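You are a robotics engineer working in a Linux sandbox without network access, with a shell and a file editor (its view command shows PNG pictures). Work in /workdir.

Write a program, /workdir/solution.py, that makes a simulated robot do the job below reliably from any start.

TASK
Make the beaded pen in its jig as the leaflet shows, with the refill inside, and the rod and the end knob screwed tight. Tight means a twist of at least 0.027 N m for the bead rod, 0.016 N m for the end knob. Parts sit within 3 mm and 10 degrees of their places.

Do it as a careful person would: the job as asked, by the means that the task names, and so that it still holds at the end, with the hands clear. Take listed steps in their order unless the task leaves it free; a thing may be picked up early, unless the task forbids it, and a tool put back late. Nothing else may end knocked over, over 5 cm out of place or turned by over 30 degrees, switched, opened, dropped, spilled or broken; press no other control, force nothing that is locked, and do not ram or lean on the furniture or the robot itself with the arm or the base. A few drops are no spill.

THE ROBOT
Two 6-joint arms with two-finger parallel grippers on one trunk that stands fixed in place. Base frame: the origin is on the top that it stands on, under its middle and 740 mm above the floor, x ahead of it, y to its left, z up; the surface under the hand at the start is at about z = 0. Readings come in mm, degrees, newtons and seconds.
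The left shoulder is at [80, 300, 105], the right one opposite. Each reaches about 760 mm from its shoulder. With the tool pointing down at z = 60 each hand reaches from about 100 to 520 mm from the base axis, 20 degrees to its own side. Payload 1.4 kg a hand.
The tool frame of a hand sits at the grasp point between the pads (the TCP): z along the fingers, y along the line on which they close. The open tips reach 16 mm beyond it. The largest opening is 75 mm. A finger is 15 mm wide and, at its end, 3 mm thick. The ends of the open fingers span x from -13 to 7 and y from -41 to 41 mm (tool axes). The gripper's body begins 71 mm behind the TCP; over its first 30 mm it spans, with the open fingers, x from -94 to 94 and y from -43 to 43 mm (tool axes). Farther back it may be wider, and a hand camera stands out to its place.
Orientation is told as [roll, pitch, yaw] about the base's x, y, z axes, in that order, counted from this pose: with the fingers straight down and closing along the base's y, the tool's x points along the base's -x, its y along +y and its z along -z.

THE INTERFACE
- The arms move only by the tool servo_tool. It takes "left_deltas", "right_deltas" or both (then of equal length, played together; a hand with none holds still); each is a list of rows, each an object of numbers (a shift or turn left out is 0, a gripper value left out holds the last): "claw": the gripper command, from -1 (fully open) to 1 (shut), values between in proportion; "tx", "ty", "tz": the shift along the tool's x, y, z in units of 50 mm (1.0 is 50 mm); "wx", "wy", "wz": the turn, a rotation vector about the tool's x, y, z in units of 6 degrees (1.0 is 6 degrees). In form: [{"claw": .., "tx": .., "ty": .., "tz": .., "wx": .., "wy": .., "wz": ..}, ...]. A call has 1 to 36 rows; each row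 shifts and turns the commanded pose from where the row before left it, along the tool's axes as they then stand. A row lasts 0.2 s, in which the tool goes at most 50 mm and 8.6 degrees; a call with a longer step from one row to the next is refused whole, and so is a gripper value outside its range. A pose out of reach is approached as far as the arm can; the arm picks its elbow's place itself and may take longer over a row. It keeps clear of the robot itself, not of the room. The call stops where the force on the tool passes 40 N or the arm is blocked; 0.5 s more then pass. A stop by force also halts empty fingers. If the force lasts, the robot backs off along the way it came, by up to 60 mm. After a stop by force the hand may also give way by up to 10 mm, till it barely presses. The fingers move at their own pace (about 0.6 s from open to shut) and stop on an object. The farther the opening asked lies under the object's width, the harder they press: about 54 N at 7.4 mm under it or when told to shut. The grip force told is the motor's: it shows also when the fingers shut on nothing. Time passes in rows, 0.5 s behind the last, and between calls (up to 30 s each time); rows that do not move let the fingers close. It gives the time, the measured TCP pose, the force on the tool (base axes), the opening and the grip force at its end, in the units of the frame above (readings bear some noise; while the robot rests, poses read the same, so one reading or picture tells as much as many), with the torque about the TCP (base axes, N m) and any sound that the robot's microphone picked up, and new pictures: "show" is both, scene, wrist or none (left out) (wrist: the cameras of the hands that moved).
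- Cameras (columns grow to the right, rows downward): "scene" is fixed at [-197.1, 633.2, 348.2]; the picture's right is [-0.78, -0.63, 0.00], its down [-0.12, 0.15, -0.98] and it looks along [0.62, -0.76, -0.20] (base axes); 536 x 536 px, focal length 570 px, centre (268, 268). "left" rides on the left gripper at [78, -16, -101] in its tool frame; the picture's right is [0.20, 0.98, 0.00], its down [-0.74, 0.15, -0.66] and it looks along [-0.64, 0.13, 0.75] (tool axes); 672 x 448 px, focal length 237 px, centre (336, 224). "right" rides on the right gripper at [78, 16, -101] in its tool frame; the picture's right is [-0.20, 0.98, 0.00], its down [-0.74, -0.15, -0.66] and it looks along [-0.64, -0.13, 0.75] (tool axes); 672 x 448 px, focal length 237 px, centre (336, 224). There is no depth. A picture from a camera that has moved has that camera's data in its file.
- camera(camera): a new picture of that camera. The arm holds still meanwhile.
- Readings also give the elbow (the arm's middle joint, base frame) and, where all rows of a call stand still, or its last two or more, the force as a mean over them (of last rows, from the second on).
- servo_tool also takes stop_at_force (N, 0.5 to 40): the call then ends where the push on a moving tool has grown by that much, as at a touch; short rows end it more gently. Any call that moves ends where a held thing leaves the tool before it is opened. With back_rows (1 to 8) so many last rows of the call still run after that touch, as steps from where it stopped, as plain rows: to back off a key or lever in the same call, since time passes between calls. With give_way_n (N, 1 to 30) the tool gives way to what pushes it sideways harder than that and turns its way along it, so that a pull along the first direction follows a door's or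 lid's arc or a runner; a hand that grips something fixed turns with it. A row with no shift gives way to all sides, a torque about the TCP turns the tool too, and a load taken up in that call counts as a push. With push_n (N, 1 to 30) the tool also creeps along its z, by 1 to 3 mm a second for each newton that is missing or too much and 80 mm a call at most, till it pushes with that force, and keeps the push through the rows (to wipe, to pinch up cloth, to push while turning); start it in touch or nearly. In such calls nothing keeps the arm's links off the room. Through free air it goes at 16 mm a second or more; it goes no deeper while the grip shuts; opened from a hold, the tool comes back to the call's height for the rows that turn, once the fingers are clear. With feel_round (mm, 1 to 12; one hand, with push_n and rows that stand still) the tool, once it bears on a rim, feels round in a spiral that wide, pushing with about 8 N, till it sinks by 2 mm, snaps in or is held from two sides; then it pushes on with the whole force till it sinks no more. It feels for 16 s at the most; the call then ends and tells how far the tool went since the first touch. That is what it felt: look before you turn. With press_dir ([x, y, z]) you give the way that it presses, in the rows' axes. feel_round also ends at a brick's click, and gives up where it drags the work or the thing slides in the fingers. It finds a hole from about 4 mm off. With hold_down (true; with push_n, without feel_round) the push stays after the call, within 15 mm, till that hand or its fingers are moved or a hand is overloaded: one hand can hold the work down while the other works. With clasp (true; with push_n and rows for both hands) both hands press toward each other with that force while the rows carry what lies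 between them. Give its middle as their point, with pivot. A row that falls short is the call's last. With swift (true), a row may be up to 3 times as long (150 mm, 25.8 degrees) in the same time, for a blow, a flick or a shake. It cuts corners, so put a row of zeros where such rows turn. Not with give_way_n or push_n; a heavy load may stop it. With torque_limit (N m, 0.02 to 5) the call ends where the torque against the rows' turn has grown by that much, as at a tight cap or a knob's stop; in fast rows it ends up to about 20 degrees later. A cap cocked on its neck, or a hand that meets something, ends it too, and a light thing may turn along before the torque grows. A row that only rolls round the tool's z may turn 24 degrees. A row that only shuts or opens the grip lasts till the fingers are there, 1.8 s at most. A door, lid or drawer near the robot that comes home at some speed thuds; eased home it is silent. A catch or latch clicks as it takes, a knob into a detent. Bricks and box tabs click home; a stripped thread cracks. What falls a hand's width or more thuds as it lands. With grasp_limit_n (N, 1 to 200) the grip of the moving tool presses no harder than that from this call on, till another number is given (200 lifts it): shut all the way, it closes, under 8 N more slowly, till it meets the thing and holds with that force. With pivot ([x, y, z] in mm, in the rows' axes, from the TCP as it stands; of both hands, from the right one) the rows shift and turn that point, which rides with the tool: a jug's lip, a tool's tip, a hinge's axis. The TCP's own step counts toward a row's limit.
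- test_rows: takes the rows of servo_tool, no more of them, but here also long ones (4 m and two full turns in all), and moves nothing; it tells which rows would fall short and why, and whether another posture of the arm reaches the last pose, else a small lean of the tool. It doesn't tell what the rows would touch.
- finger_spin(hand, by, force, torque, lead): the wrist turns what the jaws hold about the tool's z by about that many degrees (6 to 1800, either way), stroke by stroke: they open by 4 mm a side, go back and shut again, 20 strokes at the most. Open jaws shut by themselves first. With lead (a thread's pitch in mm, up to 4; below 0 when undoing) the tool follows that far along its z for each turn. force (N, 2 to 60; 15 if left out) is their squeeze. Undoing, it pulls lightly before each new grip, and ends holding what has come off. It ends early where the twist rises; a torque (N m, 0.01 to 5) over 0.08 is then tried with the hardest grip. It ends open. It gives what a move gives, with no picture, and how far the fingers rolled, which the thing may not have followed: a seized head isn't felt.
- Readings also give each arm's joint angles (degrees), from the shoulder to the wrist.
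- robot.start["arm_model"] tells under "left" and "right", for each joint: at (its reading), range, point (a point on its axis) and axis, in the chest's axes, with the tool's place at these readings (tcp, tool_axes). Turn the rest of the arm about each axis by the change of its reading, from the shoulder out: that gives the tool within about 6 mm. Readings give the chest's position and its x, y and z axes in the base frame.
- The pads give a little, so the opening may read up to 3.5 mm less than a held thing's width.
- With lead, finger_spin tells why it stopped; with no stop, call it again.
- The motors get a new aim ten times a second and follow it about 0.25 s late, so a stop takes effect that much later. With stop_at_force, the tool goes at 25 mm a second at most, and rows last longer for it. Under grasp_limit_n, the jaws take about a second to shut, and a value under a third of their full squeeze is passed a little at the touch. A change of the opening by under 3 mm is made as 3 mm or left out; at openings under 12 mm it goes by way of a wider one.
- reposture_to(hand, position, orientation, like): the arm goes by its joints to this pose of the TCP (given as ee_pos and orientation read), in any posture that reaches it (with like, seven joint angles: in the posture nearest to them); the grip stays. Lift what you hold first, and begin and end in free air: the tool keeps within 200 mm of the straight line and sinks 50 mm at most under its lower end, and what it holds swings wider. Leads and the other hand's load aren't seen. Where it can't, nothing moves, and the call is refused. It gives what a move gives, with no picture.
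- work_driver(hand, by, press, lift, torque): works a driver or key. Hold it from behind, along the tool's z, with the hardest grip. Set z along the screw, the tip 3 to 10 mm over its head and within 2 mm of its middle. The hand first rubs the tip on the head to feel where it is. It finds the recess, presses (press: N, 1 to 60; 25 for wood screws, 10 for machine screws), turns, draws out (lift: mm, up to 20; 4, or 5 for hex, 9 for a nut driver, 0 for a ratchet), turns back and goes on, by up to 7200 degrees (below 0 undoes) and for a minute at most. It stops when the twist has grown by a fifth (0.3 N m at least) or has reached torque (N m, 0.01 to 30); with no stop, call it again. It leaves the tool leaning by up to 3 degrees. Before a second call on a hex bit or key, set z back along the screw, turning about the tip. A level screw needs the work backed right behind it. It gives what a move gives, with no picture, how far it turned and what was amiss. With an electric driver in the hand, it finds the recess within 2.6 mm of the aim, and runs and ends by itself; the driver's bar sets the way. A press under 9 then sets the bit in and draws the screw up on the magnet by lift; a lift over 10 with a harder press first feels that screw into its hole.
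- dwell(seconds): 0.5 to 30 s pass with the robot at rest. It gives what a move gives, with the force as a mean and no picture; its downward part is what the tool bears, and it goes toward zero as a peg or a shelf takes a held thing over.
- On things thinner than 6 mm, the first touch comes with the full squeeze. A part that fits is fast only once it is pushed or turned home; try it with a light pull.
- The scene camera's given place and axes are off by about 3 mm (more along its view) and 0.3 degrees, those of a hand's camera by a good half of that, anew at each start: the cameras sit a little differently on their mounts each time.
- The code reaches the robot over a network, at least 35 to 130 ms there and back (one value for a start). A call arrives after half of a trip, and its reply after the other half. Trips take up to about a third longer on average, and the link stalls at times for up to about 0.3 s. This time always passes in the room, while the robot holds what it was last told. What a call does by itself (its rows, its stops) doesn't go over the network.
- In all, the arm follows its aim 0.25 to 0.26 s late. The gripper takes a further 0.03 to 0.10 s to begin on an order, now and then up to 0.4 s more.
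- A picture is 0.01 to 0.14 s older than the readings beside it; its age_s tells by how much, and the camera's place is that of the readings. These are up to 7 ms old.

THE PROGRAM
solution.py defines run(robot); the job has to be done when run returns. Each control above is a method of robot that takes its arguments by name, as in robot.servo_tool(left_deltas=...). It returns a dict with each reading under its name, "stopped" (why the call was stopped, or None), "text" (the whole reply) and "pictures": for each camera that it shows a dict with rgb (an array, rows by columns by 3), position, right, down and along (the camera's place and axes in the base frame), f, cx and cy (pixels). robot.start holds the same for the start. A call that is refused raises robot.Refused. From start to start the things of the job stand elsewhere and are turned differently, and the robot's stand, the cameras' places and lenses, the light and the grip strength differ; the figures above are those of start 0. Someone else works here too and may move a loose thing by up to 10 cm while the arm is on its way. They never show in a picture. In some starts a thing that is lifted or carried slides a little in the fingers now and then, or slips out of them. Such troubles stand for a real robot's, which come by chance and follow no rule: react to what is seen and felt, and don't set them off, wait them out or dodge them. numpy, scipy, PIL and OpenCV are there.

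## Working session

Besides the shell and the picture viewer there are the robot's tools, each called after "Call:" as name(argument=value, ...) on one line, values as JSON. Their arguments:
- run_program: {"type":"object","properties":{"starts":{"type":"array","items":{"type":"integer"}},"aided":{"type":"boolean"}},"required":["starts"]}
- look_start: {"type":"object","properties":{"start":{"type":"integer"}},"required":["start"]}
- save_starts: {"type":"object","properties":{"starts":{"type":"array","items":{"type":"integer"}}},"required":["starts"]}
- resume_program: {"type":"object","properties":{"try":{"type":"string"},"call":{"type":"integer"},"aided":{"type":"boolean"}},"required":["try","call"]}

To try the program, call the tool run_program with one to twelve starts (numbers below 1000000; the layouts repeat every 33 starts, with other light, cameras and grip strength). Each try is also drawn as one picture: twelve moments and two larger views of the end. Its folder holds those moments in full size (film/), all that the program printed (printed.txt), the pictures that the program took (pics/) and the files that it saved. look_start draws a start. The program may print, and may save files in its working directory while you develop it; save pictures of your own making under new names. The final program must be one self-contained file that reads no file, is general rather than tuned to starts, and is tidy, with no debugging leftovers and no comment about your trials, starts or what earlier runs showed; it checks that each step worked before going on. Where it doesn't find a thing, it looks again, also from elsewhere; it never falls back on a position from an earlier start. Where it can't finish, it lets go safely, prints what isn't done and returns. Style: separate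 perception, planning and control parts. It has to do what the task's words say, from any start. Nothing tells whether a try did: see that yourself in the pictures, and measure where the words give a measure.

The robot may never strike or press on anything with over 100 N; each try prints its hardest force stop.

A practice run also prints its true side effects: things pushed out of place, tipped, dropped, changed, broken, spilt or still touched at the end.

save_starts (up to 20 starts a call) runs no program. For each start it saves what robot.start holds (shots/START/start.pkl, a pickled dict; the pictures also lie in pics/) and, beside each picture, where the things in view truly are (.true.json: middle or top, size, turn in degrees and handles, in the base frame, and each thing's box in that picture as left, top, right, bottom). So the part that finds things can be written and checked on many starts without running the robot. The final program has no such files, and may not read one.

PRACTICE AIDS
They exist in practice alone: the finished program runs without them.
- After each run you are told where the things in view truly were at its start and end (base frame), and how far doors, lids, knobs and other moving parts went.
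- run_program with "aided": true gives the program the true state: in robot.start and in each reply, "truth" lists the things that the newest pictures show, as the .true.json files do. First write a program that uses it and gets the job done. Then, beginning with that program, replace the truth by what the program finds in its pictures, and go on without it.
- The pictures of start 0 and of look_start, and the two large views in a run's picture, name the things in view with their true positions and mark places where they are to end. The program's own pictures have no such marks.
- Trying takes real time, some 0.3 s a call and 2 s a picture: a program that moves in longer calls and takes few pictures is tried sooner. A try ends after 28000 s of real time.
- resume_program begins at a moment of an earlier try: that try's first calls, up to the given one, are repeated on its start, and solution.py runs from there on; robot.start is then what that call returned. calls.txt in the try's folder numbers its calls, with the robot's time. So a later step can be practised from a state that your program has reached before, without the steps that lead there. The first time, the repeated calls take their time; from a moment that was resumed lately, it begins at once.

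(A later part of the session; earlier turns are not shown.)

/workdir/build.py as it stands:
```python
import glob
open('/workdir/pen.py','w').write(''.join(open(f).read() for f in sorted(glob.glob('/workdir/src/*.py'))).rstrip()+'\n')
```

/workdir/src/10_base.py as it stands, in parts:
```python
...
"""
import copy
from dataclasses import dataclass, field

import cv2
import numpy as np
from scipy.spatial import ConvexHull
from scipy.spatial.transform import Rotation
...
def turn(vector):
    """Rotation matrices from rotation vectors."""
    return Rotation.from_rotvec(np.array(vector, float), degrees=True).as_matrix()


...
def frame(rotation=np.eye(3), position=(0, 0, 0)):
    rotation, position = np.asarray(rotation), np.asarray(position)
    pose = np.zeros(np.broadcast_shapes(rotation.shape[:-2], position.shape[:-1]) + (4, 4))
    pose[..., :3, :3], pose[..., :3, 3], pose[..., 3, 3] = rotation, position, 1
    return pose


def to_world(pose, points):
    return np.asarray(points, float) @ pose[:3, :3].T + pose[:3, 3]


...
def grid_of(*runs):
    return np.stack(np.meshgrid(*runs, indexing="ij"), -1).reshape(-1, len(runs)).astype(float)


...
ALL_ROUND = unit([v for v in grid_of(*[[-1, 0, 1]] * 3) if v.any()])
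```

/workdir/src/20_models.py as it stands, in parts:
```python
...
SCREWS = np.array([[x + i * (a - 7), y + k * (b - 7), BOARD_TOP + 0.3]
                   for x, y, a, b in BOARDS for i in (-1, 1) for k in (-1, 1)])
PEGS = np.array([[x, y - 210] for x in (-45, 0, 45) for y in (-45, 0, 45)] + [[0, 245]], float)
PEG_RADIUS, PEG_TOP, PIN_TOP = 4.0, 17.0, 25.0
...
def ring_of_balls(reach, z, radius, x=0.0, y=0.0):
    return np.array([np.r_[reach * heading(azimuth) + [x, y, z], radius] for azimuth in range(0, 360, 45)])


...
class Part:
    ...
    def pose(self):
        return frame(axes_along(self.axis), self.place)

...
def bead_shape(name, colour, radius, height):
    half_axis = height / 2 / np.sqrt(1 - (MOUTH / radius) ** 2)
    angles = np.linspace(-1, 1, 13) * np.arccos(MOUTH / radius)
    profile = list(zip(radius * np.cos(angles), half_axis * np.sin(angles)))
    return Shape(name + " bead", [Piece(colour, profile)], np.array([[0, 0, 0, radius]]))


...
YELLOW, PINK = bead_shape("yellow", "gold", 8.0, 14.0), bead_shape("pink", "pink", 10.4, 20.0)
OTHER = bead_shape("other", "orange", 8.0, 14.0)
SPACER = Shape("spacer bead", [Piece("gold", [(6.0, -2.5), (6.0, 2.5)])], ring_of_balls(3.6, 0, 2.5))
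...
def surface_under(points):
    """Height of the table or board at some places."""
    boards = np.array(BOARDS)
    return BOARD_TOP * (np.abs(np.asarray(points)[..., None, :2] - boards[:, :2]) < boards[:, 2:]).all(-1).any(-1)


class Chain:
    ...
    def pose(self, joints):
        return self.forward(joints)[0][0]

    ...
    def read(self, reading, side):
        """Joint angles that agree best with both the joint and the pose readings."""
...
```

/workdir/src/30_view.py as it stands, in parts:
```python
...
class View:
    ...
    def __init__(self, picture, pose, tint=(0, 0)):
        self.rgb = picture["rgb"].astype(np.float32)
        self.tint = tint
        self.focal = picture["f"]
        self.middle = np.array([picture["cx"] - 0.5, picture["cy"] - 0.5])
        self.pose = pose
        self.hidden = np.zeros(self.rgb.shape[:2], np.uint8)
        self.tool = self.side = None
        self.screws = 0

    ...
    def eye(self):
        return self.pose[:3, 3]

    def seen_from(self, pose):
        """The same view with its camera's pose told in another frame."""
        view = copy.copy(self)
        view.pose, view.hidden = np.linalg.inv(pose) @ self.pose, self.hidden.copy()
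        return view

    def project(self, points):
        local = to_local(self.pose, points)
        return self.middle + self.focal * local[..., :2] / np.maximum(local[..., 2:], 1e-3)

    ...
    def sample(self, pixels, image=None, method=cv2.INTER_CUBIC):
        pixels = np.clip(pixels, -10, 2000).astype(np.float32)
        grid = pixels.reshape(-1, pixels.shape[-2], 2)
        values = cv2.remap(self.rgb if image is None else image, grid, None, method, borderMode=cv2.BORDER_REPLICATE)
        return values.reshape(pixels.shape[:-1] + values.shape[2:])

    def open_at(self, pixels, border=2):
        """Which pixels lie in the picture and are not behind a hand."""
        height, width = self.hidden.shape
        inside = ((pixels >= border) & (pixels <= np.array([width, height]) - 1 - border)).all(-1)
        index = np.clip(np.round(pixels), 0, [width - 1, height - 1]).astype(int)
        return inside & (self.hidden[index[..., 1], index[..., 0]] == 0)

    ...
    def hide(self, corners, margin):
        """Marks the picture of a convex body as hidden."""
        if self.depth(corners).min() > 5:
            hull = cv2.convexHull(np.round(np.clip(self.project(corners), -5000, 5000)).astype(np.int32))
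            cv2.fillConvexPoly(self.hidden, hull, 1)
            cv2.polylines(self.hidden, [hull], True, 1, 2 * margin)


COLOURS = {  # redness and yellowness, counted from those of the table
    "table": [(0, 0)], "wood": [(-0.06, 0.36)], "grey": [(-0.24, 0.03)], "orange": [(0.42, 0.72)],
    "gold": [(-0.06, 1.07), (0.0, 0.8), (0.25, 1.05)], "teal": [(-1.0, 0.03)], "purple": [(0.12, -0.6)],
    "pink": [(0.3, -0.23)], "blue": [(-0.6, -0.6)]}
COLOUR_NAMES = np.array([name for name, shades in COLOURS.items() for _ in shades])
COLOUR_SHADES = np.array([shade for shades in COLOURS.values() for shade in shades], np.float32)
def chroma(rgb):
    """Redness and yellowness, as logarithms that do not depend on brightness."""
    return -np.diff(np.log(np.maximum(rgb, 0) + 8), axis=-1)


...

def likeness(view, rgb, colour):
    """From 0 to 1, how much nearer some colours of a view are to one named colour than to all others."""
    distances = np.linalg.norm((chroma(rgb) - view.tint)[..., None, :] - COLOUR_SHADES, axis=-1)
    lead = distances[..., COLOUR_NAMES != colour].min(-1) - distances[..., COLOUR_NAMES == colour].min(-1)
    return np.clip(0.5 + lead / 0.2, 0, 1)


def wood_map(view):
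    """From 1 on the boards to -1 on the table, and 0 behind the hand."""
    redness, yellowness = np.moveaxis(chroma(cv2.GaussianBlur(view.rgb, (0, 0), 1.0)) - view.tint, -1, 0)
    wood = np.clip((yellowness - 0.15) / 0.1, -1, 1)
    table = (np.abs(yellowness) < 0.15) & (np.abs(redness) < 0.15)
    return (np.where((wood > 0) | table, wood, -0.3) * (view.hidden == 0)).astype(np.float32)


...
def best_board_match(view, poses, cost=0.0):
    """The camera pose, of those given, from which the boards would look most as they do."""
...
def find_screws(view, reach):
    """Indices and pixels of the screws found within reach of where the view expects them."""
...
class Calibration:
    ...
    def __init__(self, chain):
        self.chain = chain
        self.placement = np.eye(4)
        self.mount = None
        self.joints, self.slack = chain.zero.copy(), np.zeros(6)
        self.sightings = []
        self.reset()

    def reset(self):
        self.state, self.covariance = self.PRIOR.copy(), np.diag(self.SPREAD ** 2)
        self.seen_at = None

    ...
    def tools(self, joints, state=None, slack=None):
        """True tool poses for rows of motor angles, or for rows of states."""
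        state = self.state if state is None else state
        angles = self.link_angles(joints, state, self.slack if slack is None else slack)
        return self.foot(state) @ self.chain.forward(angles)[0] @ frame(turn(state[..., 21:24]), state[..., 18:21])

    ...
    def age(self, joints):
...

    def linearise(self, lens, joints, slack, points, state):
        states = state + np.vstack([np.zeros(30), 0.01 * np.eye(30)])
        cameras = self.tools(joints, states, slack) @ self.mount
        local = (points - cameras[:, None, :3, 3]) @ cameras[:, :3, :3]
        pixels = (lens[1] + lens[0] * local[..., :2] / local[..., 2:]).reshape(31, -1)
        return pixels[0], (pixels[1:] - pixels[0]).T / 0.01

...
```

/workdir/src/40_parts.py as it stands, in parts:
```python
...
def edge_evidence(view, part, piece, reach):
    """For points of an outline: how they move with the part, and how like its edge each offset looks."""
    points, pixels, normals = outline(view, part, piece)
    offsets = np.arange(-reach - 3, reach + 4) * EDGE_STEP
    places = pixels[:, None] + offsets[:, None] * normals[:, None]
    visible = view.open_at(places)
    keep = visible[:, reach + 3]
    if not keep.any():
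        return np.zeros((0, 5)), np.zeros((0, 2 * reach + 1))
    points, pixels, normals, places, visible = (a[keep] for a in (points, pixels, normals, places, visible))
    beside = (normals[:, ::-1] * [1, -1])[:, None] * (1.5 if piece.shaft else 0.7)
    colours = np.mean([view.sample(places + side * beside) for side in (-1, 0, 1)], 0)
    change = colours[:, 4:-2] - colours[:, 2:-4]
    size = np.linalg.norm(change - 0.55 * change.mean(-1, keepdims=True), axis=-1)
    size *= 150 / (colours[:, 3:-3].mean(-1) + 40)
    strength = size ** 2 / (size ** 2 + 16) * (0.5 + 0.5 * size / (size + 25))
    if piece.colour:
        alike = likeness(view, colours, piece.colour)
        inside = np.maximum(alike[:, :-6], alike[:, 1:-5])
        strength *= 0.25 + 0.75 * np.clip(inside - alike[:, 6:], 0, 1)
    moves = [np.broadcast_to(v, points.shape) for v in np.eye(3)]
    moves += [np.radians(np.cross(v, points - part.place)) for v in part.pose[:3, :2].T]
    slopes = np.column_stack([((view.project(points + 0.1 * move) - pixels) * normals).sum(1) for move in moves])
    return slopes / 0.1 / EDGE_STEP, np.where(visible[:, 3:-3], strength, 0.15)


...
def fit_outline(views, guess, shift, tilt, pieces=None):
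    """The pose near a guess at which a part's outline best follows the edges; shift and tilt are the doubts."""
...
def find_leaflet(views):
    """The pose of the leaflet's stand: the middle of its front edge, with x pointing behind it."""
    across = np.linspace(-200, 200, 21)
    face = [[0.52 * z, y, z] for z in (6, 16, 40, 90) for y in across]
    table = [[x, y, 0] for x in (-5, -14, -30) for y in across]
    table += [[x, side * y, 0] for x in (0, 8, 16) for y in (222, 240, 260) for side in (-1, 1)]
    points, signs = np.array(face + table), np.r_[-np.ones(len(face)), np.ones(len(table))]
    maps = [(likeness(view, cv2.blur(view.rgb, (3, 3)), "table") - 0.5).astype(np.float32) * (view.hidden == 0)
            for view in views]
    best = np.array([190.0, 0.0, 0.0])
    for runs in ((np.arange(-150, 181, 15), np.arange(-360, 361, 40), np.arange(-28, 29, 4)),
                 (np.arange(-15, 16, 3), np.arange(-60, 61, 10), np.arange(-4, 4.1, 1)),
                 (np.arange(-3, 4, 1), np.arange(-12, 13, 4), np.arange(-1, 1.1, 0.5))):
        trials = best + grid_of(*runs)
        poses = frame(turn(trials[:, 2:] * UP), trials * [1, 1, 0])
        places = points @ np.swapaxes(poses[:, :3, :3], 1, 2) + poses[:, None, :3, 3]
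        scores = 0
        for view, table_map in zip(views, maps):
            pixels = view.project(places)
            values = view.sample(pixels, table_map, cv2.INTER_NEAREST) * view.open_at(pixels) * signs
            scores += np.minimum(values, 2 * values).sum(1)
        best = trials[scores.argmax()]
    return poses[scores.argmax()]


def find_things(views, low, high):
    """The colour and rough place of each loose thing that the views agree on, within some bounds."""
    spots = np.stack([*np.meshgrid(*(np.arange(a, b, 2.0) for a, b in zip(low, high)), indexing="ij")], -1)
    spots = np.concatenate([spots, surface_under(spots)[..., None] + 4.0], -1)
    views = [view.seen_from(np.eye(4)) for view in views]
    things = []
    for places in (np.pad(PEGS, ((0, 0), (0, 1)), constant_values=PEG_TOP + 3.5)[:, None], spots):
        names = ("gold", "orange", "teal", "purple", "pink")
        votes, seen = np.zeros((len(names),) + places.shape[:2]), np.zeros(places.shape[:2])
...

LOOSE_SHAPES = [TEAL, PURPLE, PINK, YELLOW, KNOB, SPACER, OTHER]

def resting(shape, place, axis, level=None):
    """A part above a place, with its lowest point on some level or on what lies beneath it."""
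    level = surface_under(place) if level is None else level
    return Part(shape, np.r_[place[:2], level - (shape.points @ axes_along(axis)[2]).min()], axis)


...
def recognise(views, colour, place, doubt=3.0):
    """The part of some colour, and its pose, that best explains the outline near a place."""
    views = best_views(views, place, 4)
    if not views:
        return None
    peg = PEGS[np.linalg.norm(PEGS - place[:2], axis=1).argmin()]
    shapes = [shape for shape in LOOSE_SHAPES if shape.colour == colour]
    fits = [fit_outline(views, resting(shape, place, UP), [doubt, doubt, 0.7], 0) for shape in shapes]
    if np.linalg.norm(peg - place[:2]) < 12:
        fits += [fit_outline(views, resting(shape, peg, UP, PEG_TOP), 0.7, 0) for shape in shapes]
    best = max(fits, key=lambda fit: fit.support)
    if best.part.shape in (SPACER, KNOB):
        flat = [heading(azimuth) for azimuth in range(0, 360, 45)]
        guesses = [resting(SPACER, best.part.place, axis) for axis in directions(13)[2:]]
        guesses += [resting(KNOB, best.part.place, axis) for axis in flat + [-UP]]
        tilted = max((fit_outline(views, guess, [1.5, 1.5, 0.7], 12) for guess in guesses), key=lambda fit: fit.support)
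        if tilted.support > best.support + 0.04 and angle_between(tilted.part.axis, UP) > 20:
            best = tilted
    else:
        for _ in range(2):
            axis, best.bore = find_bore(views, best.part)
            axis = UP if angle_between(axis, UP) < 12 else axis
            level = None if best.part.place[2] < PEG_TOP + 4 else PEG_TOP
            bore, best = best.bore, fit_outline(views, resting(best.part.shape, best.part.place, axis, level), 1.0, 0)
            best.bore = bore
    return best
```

View /workdir/tmp/a.png

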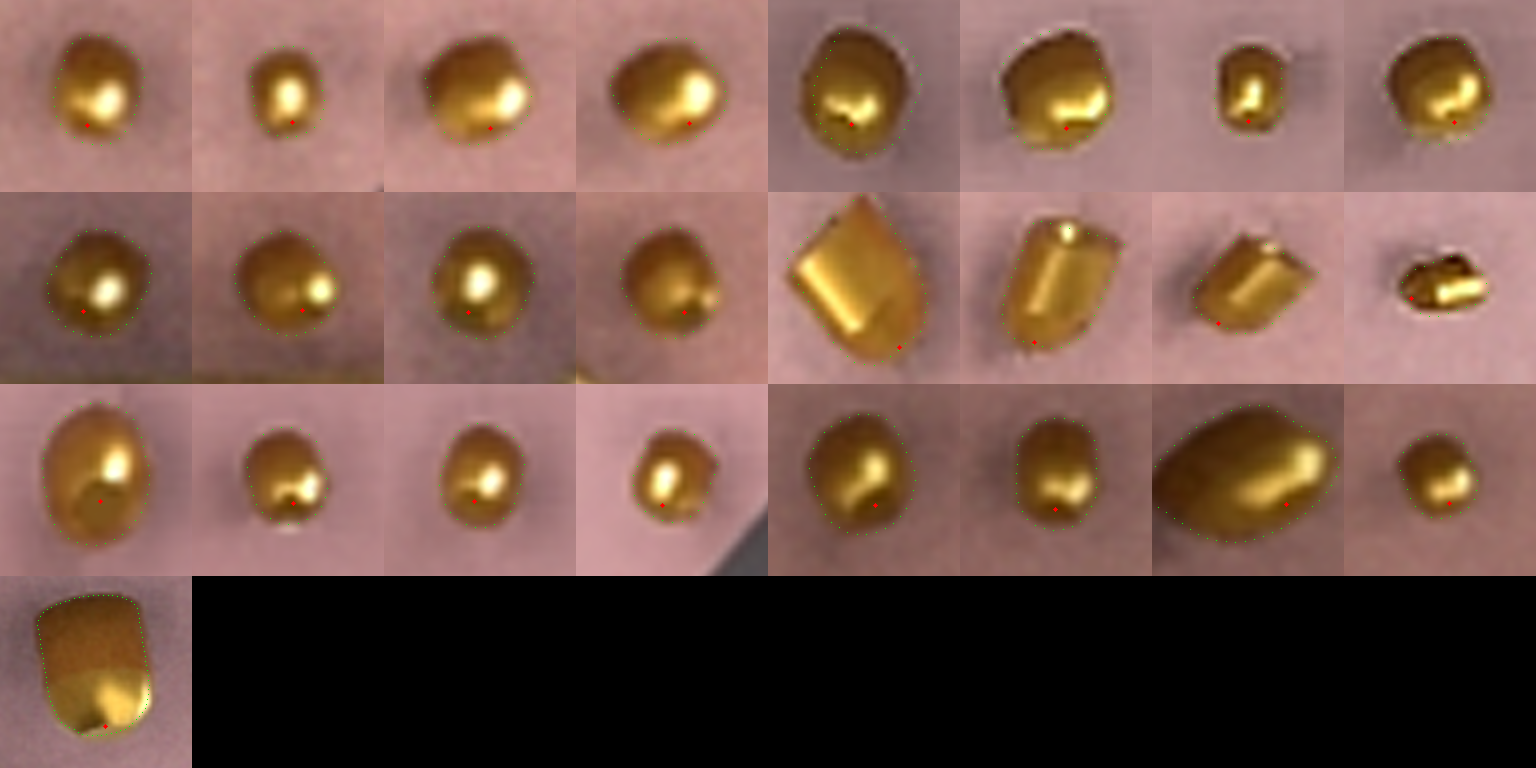

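```bash
cd /workdir && python3 - <<'E'
p='/workdir/src/30_view.py'; s=open(p).read()
a=s.index('COLOURS = {'); b=s.index('COLOUR_NAMES =')
s=s[:a]+'''COLOURS = {  # redness and yellowness, counted from those of the table
    "table": [(0, 0)], "wood": [(-0.06, 0.36)], "grey": [(-0.24, 0.03)], "teal": [(-1.0, 0.03)],
    "gold": [(-0.06, 1.07), (0.0, 0.8), (0.25, 1.05), (0.35, 0.75)], "purple": [(0.12, -0.6)],
    "pink": [(0.3, -0.23)], "blue": [(-0.6, -0.6)]}
'''+s[b:]
a=s.index('def likeness'); b=s.index('def wood_map')
s=s[:a]+'''def colour_distances(view, rgb):
    return np.linalg.norm((chroma(rgb) - view.tint)[..., None, :] - COLOUR_SHADES, axis=-1)


def colour_names(view, rgb):
    return COLOUR_NAMES[colour_distances(view, rgb).argmin(-1)]


'''+s[b:]
s=s.replace("        self.tool = self.side = None\n","        self.joints = self.slack = self.tool = None\n")
s=s.replace("        self.sightings = []\n","")
a=s.index('    def linearise')
s=s[:a]+'''    def linearise(self, view, points, state):
        """Where a view should show some points, and how that changes with the state."""
        states = state + np.vstack([np.zeros(30), 0.01 * np.eye(30)])
        cameras = self.tools(view.joints, states, view.slack) @ self.mount
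        local = (points - cameras[:, None, :3, 3]) @ cameras[:, :3, :3]
        pixels = (view.middle + view.focal * local[..., :2] / local[..., 2:]).reshape(31, -1)
        return pixels[0], (pixels[1:] - pixels[0]).T / 0.01

    def absorb(self, view, reach, about=None):
        """The state and covariance after a search for screws in a view, and how many of them fit."""
        found, pixels = find_screws(view, reach)
        good = np.ones(len(found), bool)
        while good.any():
            state = self.state if about is None else about
            for _ in range(3 if about is None else 1):
                expected, slope = self.linearise(view, SCREWS[found[good]], state)
                surprise = pixels[good].ravel() - expected - slope @ (self.state - state)
                weight = np.linalg.inv(slope @ self.covariance @ slope.T + 0.2 ** 2 * np.eye(len(surprise)))
                gain = self.covariance @ slope.T @ weight
                state = self.state + gain @ surprise
            misfit = (np.abs(weight @ surprise) / np.sqrt(np.diag(weight))).reshape(-1, 2).max(1)
            if misfit.max() < 4:
                covariance = self.covariance - gain @ slope @ self.covariance
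                return state, (covariance + covariance.T) / 2, int(good.sum())
            good[np.flatnonzero(good)[misfit.argmax()]] = False
        return self.state, self.covariance, 0

    def place(self, view, state):
        view.tool = self.tools(view.joints, state, view.slack)[0]
        view.pose = view.tool @ self.mount

    def register(self, view):
        """Learns from the screws in a picture just taken, and sets the picture's pose."""
        self.age(view.joints)
        self.place(view, self.state)
        slope = self.linearise(view, to_world(view.pose, [[-120, -80, 220], [120, -80, 220]]), self.state)[1]
        doubt = np.sqrt(np.diag(slope @ self.covariance @ slope.T).max())
        if doubt > 3:
            swings = grid_of(*[np.arange(-6, 6.1, 1.0)] * 3)
            poses = view.pose @ frame(turn(swings))
            view.pose = poses[best_board_match(view, poses, 0.1 * (swings ** 2).sum(1))]
        for reach in (9, 6, 3) if doubt > 1.5 else (4,):
            state, covariance, count = self.absorb(view, reach)
            self.place(view, state)
        if count >= (5 if doubt > 8 else 3 if doubt > 3 else 1):
            self.state, self.covariance, view.screws = state, covariance, count
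        self.place(view, self.state)

    def rework(self, views):
        """Goes through the views again, knowing roughly where each was taken, and sets their poses."""
        about = np.r_[self.state[:24], np.zeros(6)]
        self.reset()
        for learning in (True, False):
            learnt = self.state, self.covariance, self.seen_at
            for view in views:
                self.age(view.joints)
                self.place(view, about)
                self.state, self.covariance, view.screws = self.absorb(view, 6, about if learning else None)
                self.place(view, self.state)
        self.state, self.covariance, self.seen_at = learnt


'''
open(p,'w').write(s)

p='/workdir/src/40_parts.py'; s=open(p).read()
a=s.index('    strength = size ** 2'); b=s.index('    moves = [np.broadcast_to')
s=s[:a]+'''    strength = size ** 2 / (size ** 2 + 16) * (0.5 + 0.5 * size / (size + 25))
    strength *= size / (maximum_filter1d(size, 7, axis=1) + 1e-6)
    if piece.colour:
        unlike = colour_distances(view, colours)[..., COLOUR_NAMES == piece.colour].min(-1)
        strength *= 0.25 + 0.75 * np.clip((unlike[:, 6:] - unlike[:, :-6]) / 0.2, 0, 1)
'''+s[b:]
s=s.replace('''    maps = [(likeness(view, cv2.blur(view.rgb, (3, 3)), "table") - 0.5).astype(np.float32) * (view.hidden == 0)
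            for view in views]''','''    maps = [np.float32((colour_names(view, cv2.blur(view.rgb, (3, 3))) == "table") - 0.5) for view in views]''')
a=s.index('def find_things'); b=s.index('LOOSE_SHAPES')
s=s[:a]+'''def colour_shares(views, places):
    """For each colour of a loose thing, the share of the views that show it at each of some places."""
    names = np.array(["gold", "teal", "purple", "pink", "grey"])
    votes, seen = 0, 0
    for view in views:
        pixels = view.project(places)
        weight = view.open_at(pixels) * np.minimum(250 / np.linalg.norm(places - view.eye, axis=-1), 1.3) ** 3
        colours = colour_names(view, view.sample(pixels, cv2.GaussianBlur(view.rgb, (0, 0), 0.7)))
        votes, seen = votes + weight * (colours == names[:, None, None]), seen + weight
    return zip(names, votes / (seen + 0.1))


def find_things(views, low, high):
    """The colour and rough place of each loose thing that the views agree on, within some bounds."""
    pegs = np.pad(PEGS, ((0, 0), (0, 1)), constant_values=PEG_TOP + 3.5)
    pegs = pegs[((PEGS > low) & (PEGS < high)).all(1)]
    things = [(name, peg) for name, shares in colour_shares(views, pegs[:, None] + ring_of_balls(4, 0, 0)[:, :3])
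              for peg in pegs[shares.mean(1) > 0.6]] if len(pegs) else []
    views = [view.seen_from(np.eye(4)) for view in views]
    for view in views:
        for name, peg in things:
            view.hide(peg + ALL_ROUND * [7, 7, 5], 0)
    spots = np.stack(np.meshgrid(*(np.arange(a, b, 2.0) for a, b in zip(low, high)), indexing="ij"), -1)
    spots = np.concatenate([spots, surface_under(spots)[..., None] + 4.0], -1)
    for name, shares in colour_shares(views, spots):
        shares = cv2.GaussianBlur(shares, (0, 0), 1.5)
        while shares.max() > (0.8 if name == "grey" else 0.4) and len(things) < 40:
            distances = np.linalg.norm(spots - spots.reshape(-1, 3)[shares.argmax()], axis=-1)
            things.append((name, np.average(spots[distances < 7], 0, shares[distances < 7] ** 3)))
            shares[distances < (17 if name == "pink" else 11)] = 0
    return things


'''+s[b:]
s=s.replace('''            bore, best = best.bore, fit_outline(views, resting(best.part.shape, best.part.place, axis, level), 1.0, 0)
            best.bore = bore
''','''            bore, best = best.bore, fit_outline(views, resting(best.part.shape, best.part.place, axis, level), 1.0, 0)
            best.bore = bore
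        inside = views[0].sample(views[0].project(best.part.place + 5 * ALL_ROUND))
        if best.part.shape is YELLOW and np.median(chroma(inside) - views[0].tint, 0)[0] > 0.18:
            best.part.shape = OTHER
''')
open(p,'w').write(s)
p='/workdir/src/20_models.py'; s=open(p).read()
s=s.replace('bead_shape("other", "orange"','bead_shape("other", "grey"')
open(p,'w').write(s)
p='/workdir/src/10_base.py'; s=open(p).read()
s=s.replace('from scipy.spatial import','from scipy.ndimage import maximum_filter1d\nfrom scipy.spatial import').replace("import copy\nfrom dataclasses import dataclass, field\n","import copy\nfrom dataclasses import dataclass, field\nfrom itertools import combinations\n")
open(p,'w').write(s)
E
python3 build.py; python3 tmp/t3.py
```

```text
0 5.2s spac/spac d0.3 t0/0 s0.59 b1.00 | othe/oran d0.5 t0/0 s0.67 b0.28 | othe/whit d1.0 t0/0 s0.62 b0.27 | yell/yell d0.8 t0/0 s0.68 b0.25 | spac/spac d0.4 t0/0 s0.62 b1.00 | spac/oran d35.3 t0/0 s0.53 b1.00 | end /end  d0.7 t0/0 s0.61 b1.00 | teal/teal d0.6 t0/0 s0.71 b0.29 | purp/purp d0.7 t0/0 s0.69 b0.18 | pink/pink d0.5 t53/57 s0.60 b0.21 | othe/ink  d253.2 t0/2 s0.13 b0.01 | othe/pink d125.2 t21/57 s0.08 b0.02 | othe/pink d128.2 t30/57 s0.12 b0.03 | othe/pink d144.7 t71/57 s0.06 b0.02 | othe/ink  d255.0 t48/2 s0.09 b0.02 | othe/pink d143.4 t88/57 s0.11 b0.02 | othe/bead d257.8 t30/0 s0.11 b0.07 | othe/pink d150.9 t57/57 s0.07 b0.02 | othe/ink  d267.6 t45/2 s0.10 b0.02 | othe/ink  d253.1 t33/2 s0.12 b0.01 | othe/bead d258.2 t69/0 s0.11 b0.09 | othe/pink d161.5 t24/57 s0.08 b0.06 | othe/pink d156.6 t34/57 s0.12 b0.03 | othe/pink d176.4 t66/57 s0.06 b0.05 | othe/pink d116.4 t81/57 s0.16 b0.04 | othe/pink d152.1 t26/57 s0.13 b0.07 | othe/pink d118.0 t58/57 s0.11 b0.06 | othe/ink  d269.9 t72/2 s0.06 b0.02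 | othe/pink d178.0 t83/57 s0.10 b0.11 | othe/pink d187.8 t71/57 s0.06 b0.04 | othe/pink d194.5 t0/57 s0.08 b0.10 | othe/pink d206.0 t50/57 s0.07 b0.03 | othe/pink d213.3 t19/57 s0.09 b0.05 | othe/ink  d272.2 t30/2 s0.08 b0.06 | othe/ink  d272.3 t26/2 s0.08 b0.07 | othe/pink d223.5 t77/57 s0.07 b0.08 | othe/pink d214.1 t21/57 s0.08 b0.09 | othe/bead d254.7 t70/0 s0.12 b0.05 | othe/pink d240.5 t35/57 s0.07 b0.11 | othe/pink d253.0 t81/57 s0.09 b0.03
24 5.0s spac/spac d0.3 t0/0 s0.62 b1.00 | othe/oran d0.5 t0/0 s0.68 b0.29 | othe/whit d0.7 t0/0 s0.65 b0.29 | yell/yell d0.8 t0/0 s0.71 b0.27 | end /end  d1.2 t0/0 s0.49 b1.00 | spac/spac d0.8 t50/47 s0.58 b1.00 | spac/spac d0.2 t89/90 s0.56 b1.00 | spac/spac d0.3 t0/0 s0.62 b1.00 | teal/teal d0.7 t0/0 s0.73 b0.26 | purp/purp d0.7 t0/0 s0.57 b0.15 | pink/pink d0.4 t0/180 s0.58 b0.28 | othe/spac d173.0 t34/0 s0.07 b0.01 | othe/spac d158.2 t32/0 s0.09 b0.02 | othe/spac d175.4 t36/0 s0.05 b0.03 | othe/spac d160.3 t24/0 s0.09 b0.04 | othe/spac d180.0 t38/0 s0.04 b0.04 | othe/spac d172.4 t83/0 s0.09 b0.07 | othe/spac d164.0 t38/0 s0.12 b0.05 | othe/spac d157.7 t53/0 s0.18 b0.03 | othe/spac d186.4 t84/0 s0.07 b0.10 | othe/spac d181.0 t77/0 s0.05 b0.08 | othe/spac d187.7 t70/0 s0.04 b0.11 | othe/spac d184.5 t28/0 s0.06 b0.05 | othe/spac d175.8 t47/0 s0.11 b0.06 | othe/ink  d201.3 t53/2 s0.13 b0.02 | othe/ink  d213.6 t72/2 s0.09 b0.02 | othe/spac d195.8 t0/0 s0.05 b0.02 | othe/ink  d221.6 t16/2 s0.04 b0.01 | othe/ink  d218.2 t14/2 s0.09 b0.01 | othe/spac d199.7 t27/0 s0.06 b0.02 | othe/bead d205.5 t41/0 s0.13 b0.05 | othe/ink  d202.5 t25/2 s0.17 b0.03
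28 4.8s spac/spac d0.4 t0/0 s0.61 b1.00 | othe/oran d0.8 t0/0 s0.66 b0.28 | othe/whit d1.0 t0/0 s0.65 b0.25 | yell/yell d1.1 t0/0 s0.71 b0.23 | spac/spac d0.3 t0/0 s0.64 b1.00 | spac/spac d0.2 t0/0 s0.54 b1.00 | end /end  d0.5 t0/0 s0.64 b1.00 | teal/teal d0.9 t0/0 s0.70 b0.26 | purp/purp d0.6 t0/0 s0.70 b0.24 | pink/pink d0.3 t0/0 s0.59 b0.27 | othe/bead d210.1 t60/0 s0.11 b0.03 | othe/pink d147.6 t74/0 s0.12 b0.03 | othe/spac d159.3 t64/0 s0.09 b0.04 | othe/bead d212.2 t38/0 s0.11 b0.04 | othe/bead d218.1 t34/0 s0.10 b0.04 | othe/pink d169.2 t33/0 s0.03 b0.03 | othe/pink d157.4 t84/0 s0.11 b0.04 | othe/bead d208.9 t49/0 s0.14 b0.05 | othe/spac d164.8 t38/0 s0.12 b0.05 | othe/pink d145.4 t76/0 s0.15 b0.08 | othe/spac d172.5 t85/0 s0.07 b0.05 | othe/bead d213.5 t50/0 s0.11 b0.04 | othe/spac d170.5 t88/0 s0.12 b0.09 | othe/bead d226.2 t84/0 s0.07 b0.03 | othe/bead d221.2 t31/0 s0.11 b0.16 | othe/spac d178.9 t24/0 s0.07 b0.14 | othe/spac d185.9 t80/0 s0.07 b0.06 | othe/spac d174.5 t17/0 s0.11 b0.11 | othe/spac d190.9 t65/0 s0.05 b0.07 | othe/bead d222.2 t81/0 s0.10 b0.03 | othe/bead d229.1 t53/0 s0.07 b0.04 | othe/spac d188.6 t21/0 s0.08 b0.08 | othe/spac d199.1 t50/0 s0.10 b0.05 | othe/bead d226.5 t42/0 s0.10 b0.04 | othe/spac d193.0 t18/0 s0.09 b0.10 | othe/bead d223.1 t85/0 s0.11 b0.03 | othe/spac d204.7 t27/0 s0.11 b0.13 | othe/spac d200.8 t81/0 s0.08 b0.13 | othe/spac d158.5 t26/0 s0.10 b0.03 | othe/spac d215.5 t32/0 s0.09 b0.11
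20 4.2s othe/oran d0.7 t0/0 s0.73 b0.27 | othe/whit d0.8 t0/0 s0.67 b0.26 | yell/teal d84.3 t0/0 s0.68 b0.26 | spac/spac d0.6 t0/0 s0.49 b1.00 | end /end  d0.3 t85/90 s0.68 b1.00 | spac/spac d0.2 t0/0 s0.60 b1.00 | spac/spac d0.3 t0/0 s0.56 b1.00 | teal/teal d0.3 t0/0 s0.73 b0.28 | purp/purp d0.5 t0/0 s0.75 b0.22 | pink/purp d61.6 t0/0 s0.58 b0.28 | othe/end  d206.3 t71/90 s0.12 b0.09 | othe/end  d200.2 t63/90 s0.11 b0.06 | othe/teal d215.1 t76/0 s0.16 b0.08 | othe/spac d257.3 t81/0 s0.11 b0.07 | othe/spac d267.8 t86/0 s0.12 b0.11 | othe/spac d259.3 t77/0 s0.11 b0.05 | othe/end  d192.2 t68/90 s0.10 b0.07 | othe/spac d256.5 t86/0 s0.17 b0.07 | othe/spac d263.9 t35/0 s0.13 b0.11 | othe/end  d185.8 t37/90 s0.12 b0.11 | othe/spac d278.6 t66/0 s0.07 b0.10 | othe/spac d276.7 t29/0 s0.07 b0.03 | othe/spac d273.1 t83/0 s0.05 b0.01 | othe/spac d275.9 t34/0 s0.07 b0.04 | othe/spac d273.3 t86/0 s0.08 b0.02 | othe/end  d217.1 t70/90 s0.06 b0.04 | othe/end  d205.5 t87/90 s0.11 b0.16 | othe/end  d227.4 t82/90 s0.12 b0.02 | othe/oran d270.4 t59/0 s0.13 b0.08
35 5.0s othe/oran d0.7 t0/0 s0.68 b0.27 | othe/whit d0.9 t0/0 s0.61 b0.24 | yell/yell d1.0 t0/0 s0.69 b0.26 | spac/spac d0.6 t0/0 s0.62 b1.00 | spac/spac d0.7 t0/0 s0.61 b1.00 | spac/spac d0.2 t0/0 s0.62 b1.00 | end /end  d0.9 t0/0 s0.68 b1.00 | teal/teal d0.8 t0/0 s0.61 b0.28 | teal/teal d0.8 t0/0 s0.61 b0.24 | purp/purp d0.6 t0/0 s0.70 b0.29 | pink/pink d0.6 t0/0 s0.55 b0.28 | othe/end  d180.3 t77/0 s0.09 b0.03 | othe/end  d197.7 t43/0 s0.10 b0.06 | othe/end  d186.4 t82/0 s0.08 b0.03 | othe/purp d187.1 t0/0 s0.09 b0.02 | othe/purp d191.0 t64/0 s0.03 b0.01 | othe/purp d205.2 t33/0 s0.08 b0.03 | othe/purp d212.1 t26/0 s0.07 b0.03 | othe/end  d176.7 t80/0 s0.14 b0.04 | othe/purp d218.0 t26/0 s0.07 b0.05 | othe/purp d213.1 t25/0 s0.10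 b0.03 | othe/end  d191.2 t84/0 s0.11 b0.02 | othe/purp d232.0 t68/0 s0.06 b0.07 | othe/purp d196.5 t47/0 s0.11 b0.03 | othe/end  d193.4 t62/0 s0.09 b0.02 | othe/purp d227.7 t75/0 s0.10 b0.05 | othe/purp d238.6 t74/0 s0.05 b0.02 | othe/purp d245.6 t44/0 s0.05 b0.07 | othe/end  d196.8 t45/0 s0.03 b0.02 | othe/purp d260.6 t28/0 s0.05 b0.04 | othe/end  d207.2 t75/0 s0.10 b0.11 | othe/purp d265.5 t30/0 s0.08 b0.11 | othe/purp d175.1 t65/0 s0.21 b0.08 | othe/end  d208.1 t61/0 s0.05 b0.05 | othe/purp d185.6 t65/0 s0.17 b0.06 | othe/purp d236.4 t33/0 s0.10 b0.13 | othe/end  d203.8 t30/0 s0.09 b0.03 | othe/purp d209.4 t28/0 s0.11 b0.02 | othe/purp d294.0 t40/0 s0.05 b0.05 | othe/purp d252.5 t87/0 s0.11 b0.25
6 3.4s othe/oran d0.6 t0/0 s0.69 b0.28 | othe/whit d0.8 t0/0 s0.65 b0.28 | yell/yell d0.6 t0/0 s0.68 b0.23 | spac/spac d0.6 t0/0 s0.63 b1.00 | spac/spac d0.5 t0/0 s0.58 b1.00 | end /end  d0.4 t0/0 s0.63 b1.00 | spac/spac d0.4 t53/52 s0.58 b1.00 | teal/teal d0.5 t0/0 s0.71 b0.27 | purp/purp d0.4 t0/0 s0.70 b0.28 | pink/pink d0.4 t0/0 s0.57 b0.29 | othe/purp d166.8 t37/0 s0.08 b0.02 | othe/purp d172.6 t69/0 s0.07 b0.02 | othe/purp d191.1 t31/0 s0.11 b0.03 | othe/purp d153.4 t57/0 s0.17 b0.12 | othe/purp d178.7 t74/0 s0.08 b0.07 | othe/purp d201.7 t37/0 s0.12 b0.10
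```

```bash
cd /workdir && ls && wc -l src/*.py lab.py
```

```text
__pycache__
base.py
build.py
dev.py
kin.py
lab.py
pen.py
pics
reg.py
runs
shots
solution.py
src
start0
tmp
viz.py
vv.py
  132 src/10_base.py
  219 src/20_models.py
  322 src/30_view.py
  230 src/40_parts.py
  139 src/50_planning.py
  133 src/60_arm.py
  111 lab.py
 1286 total
```

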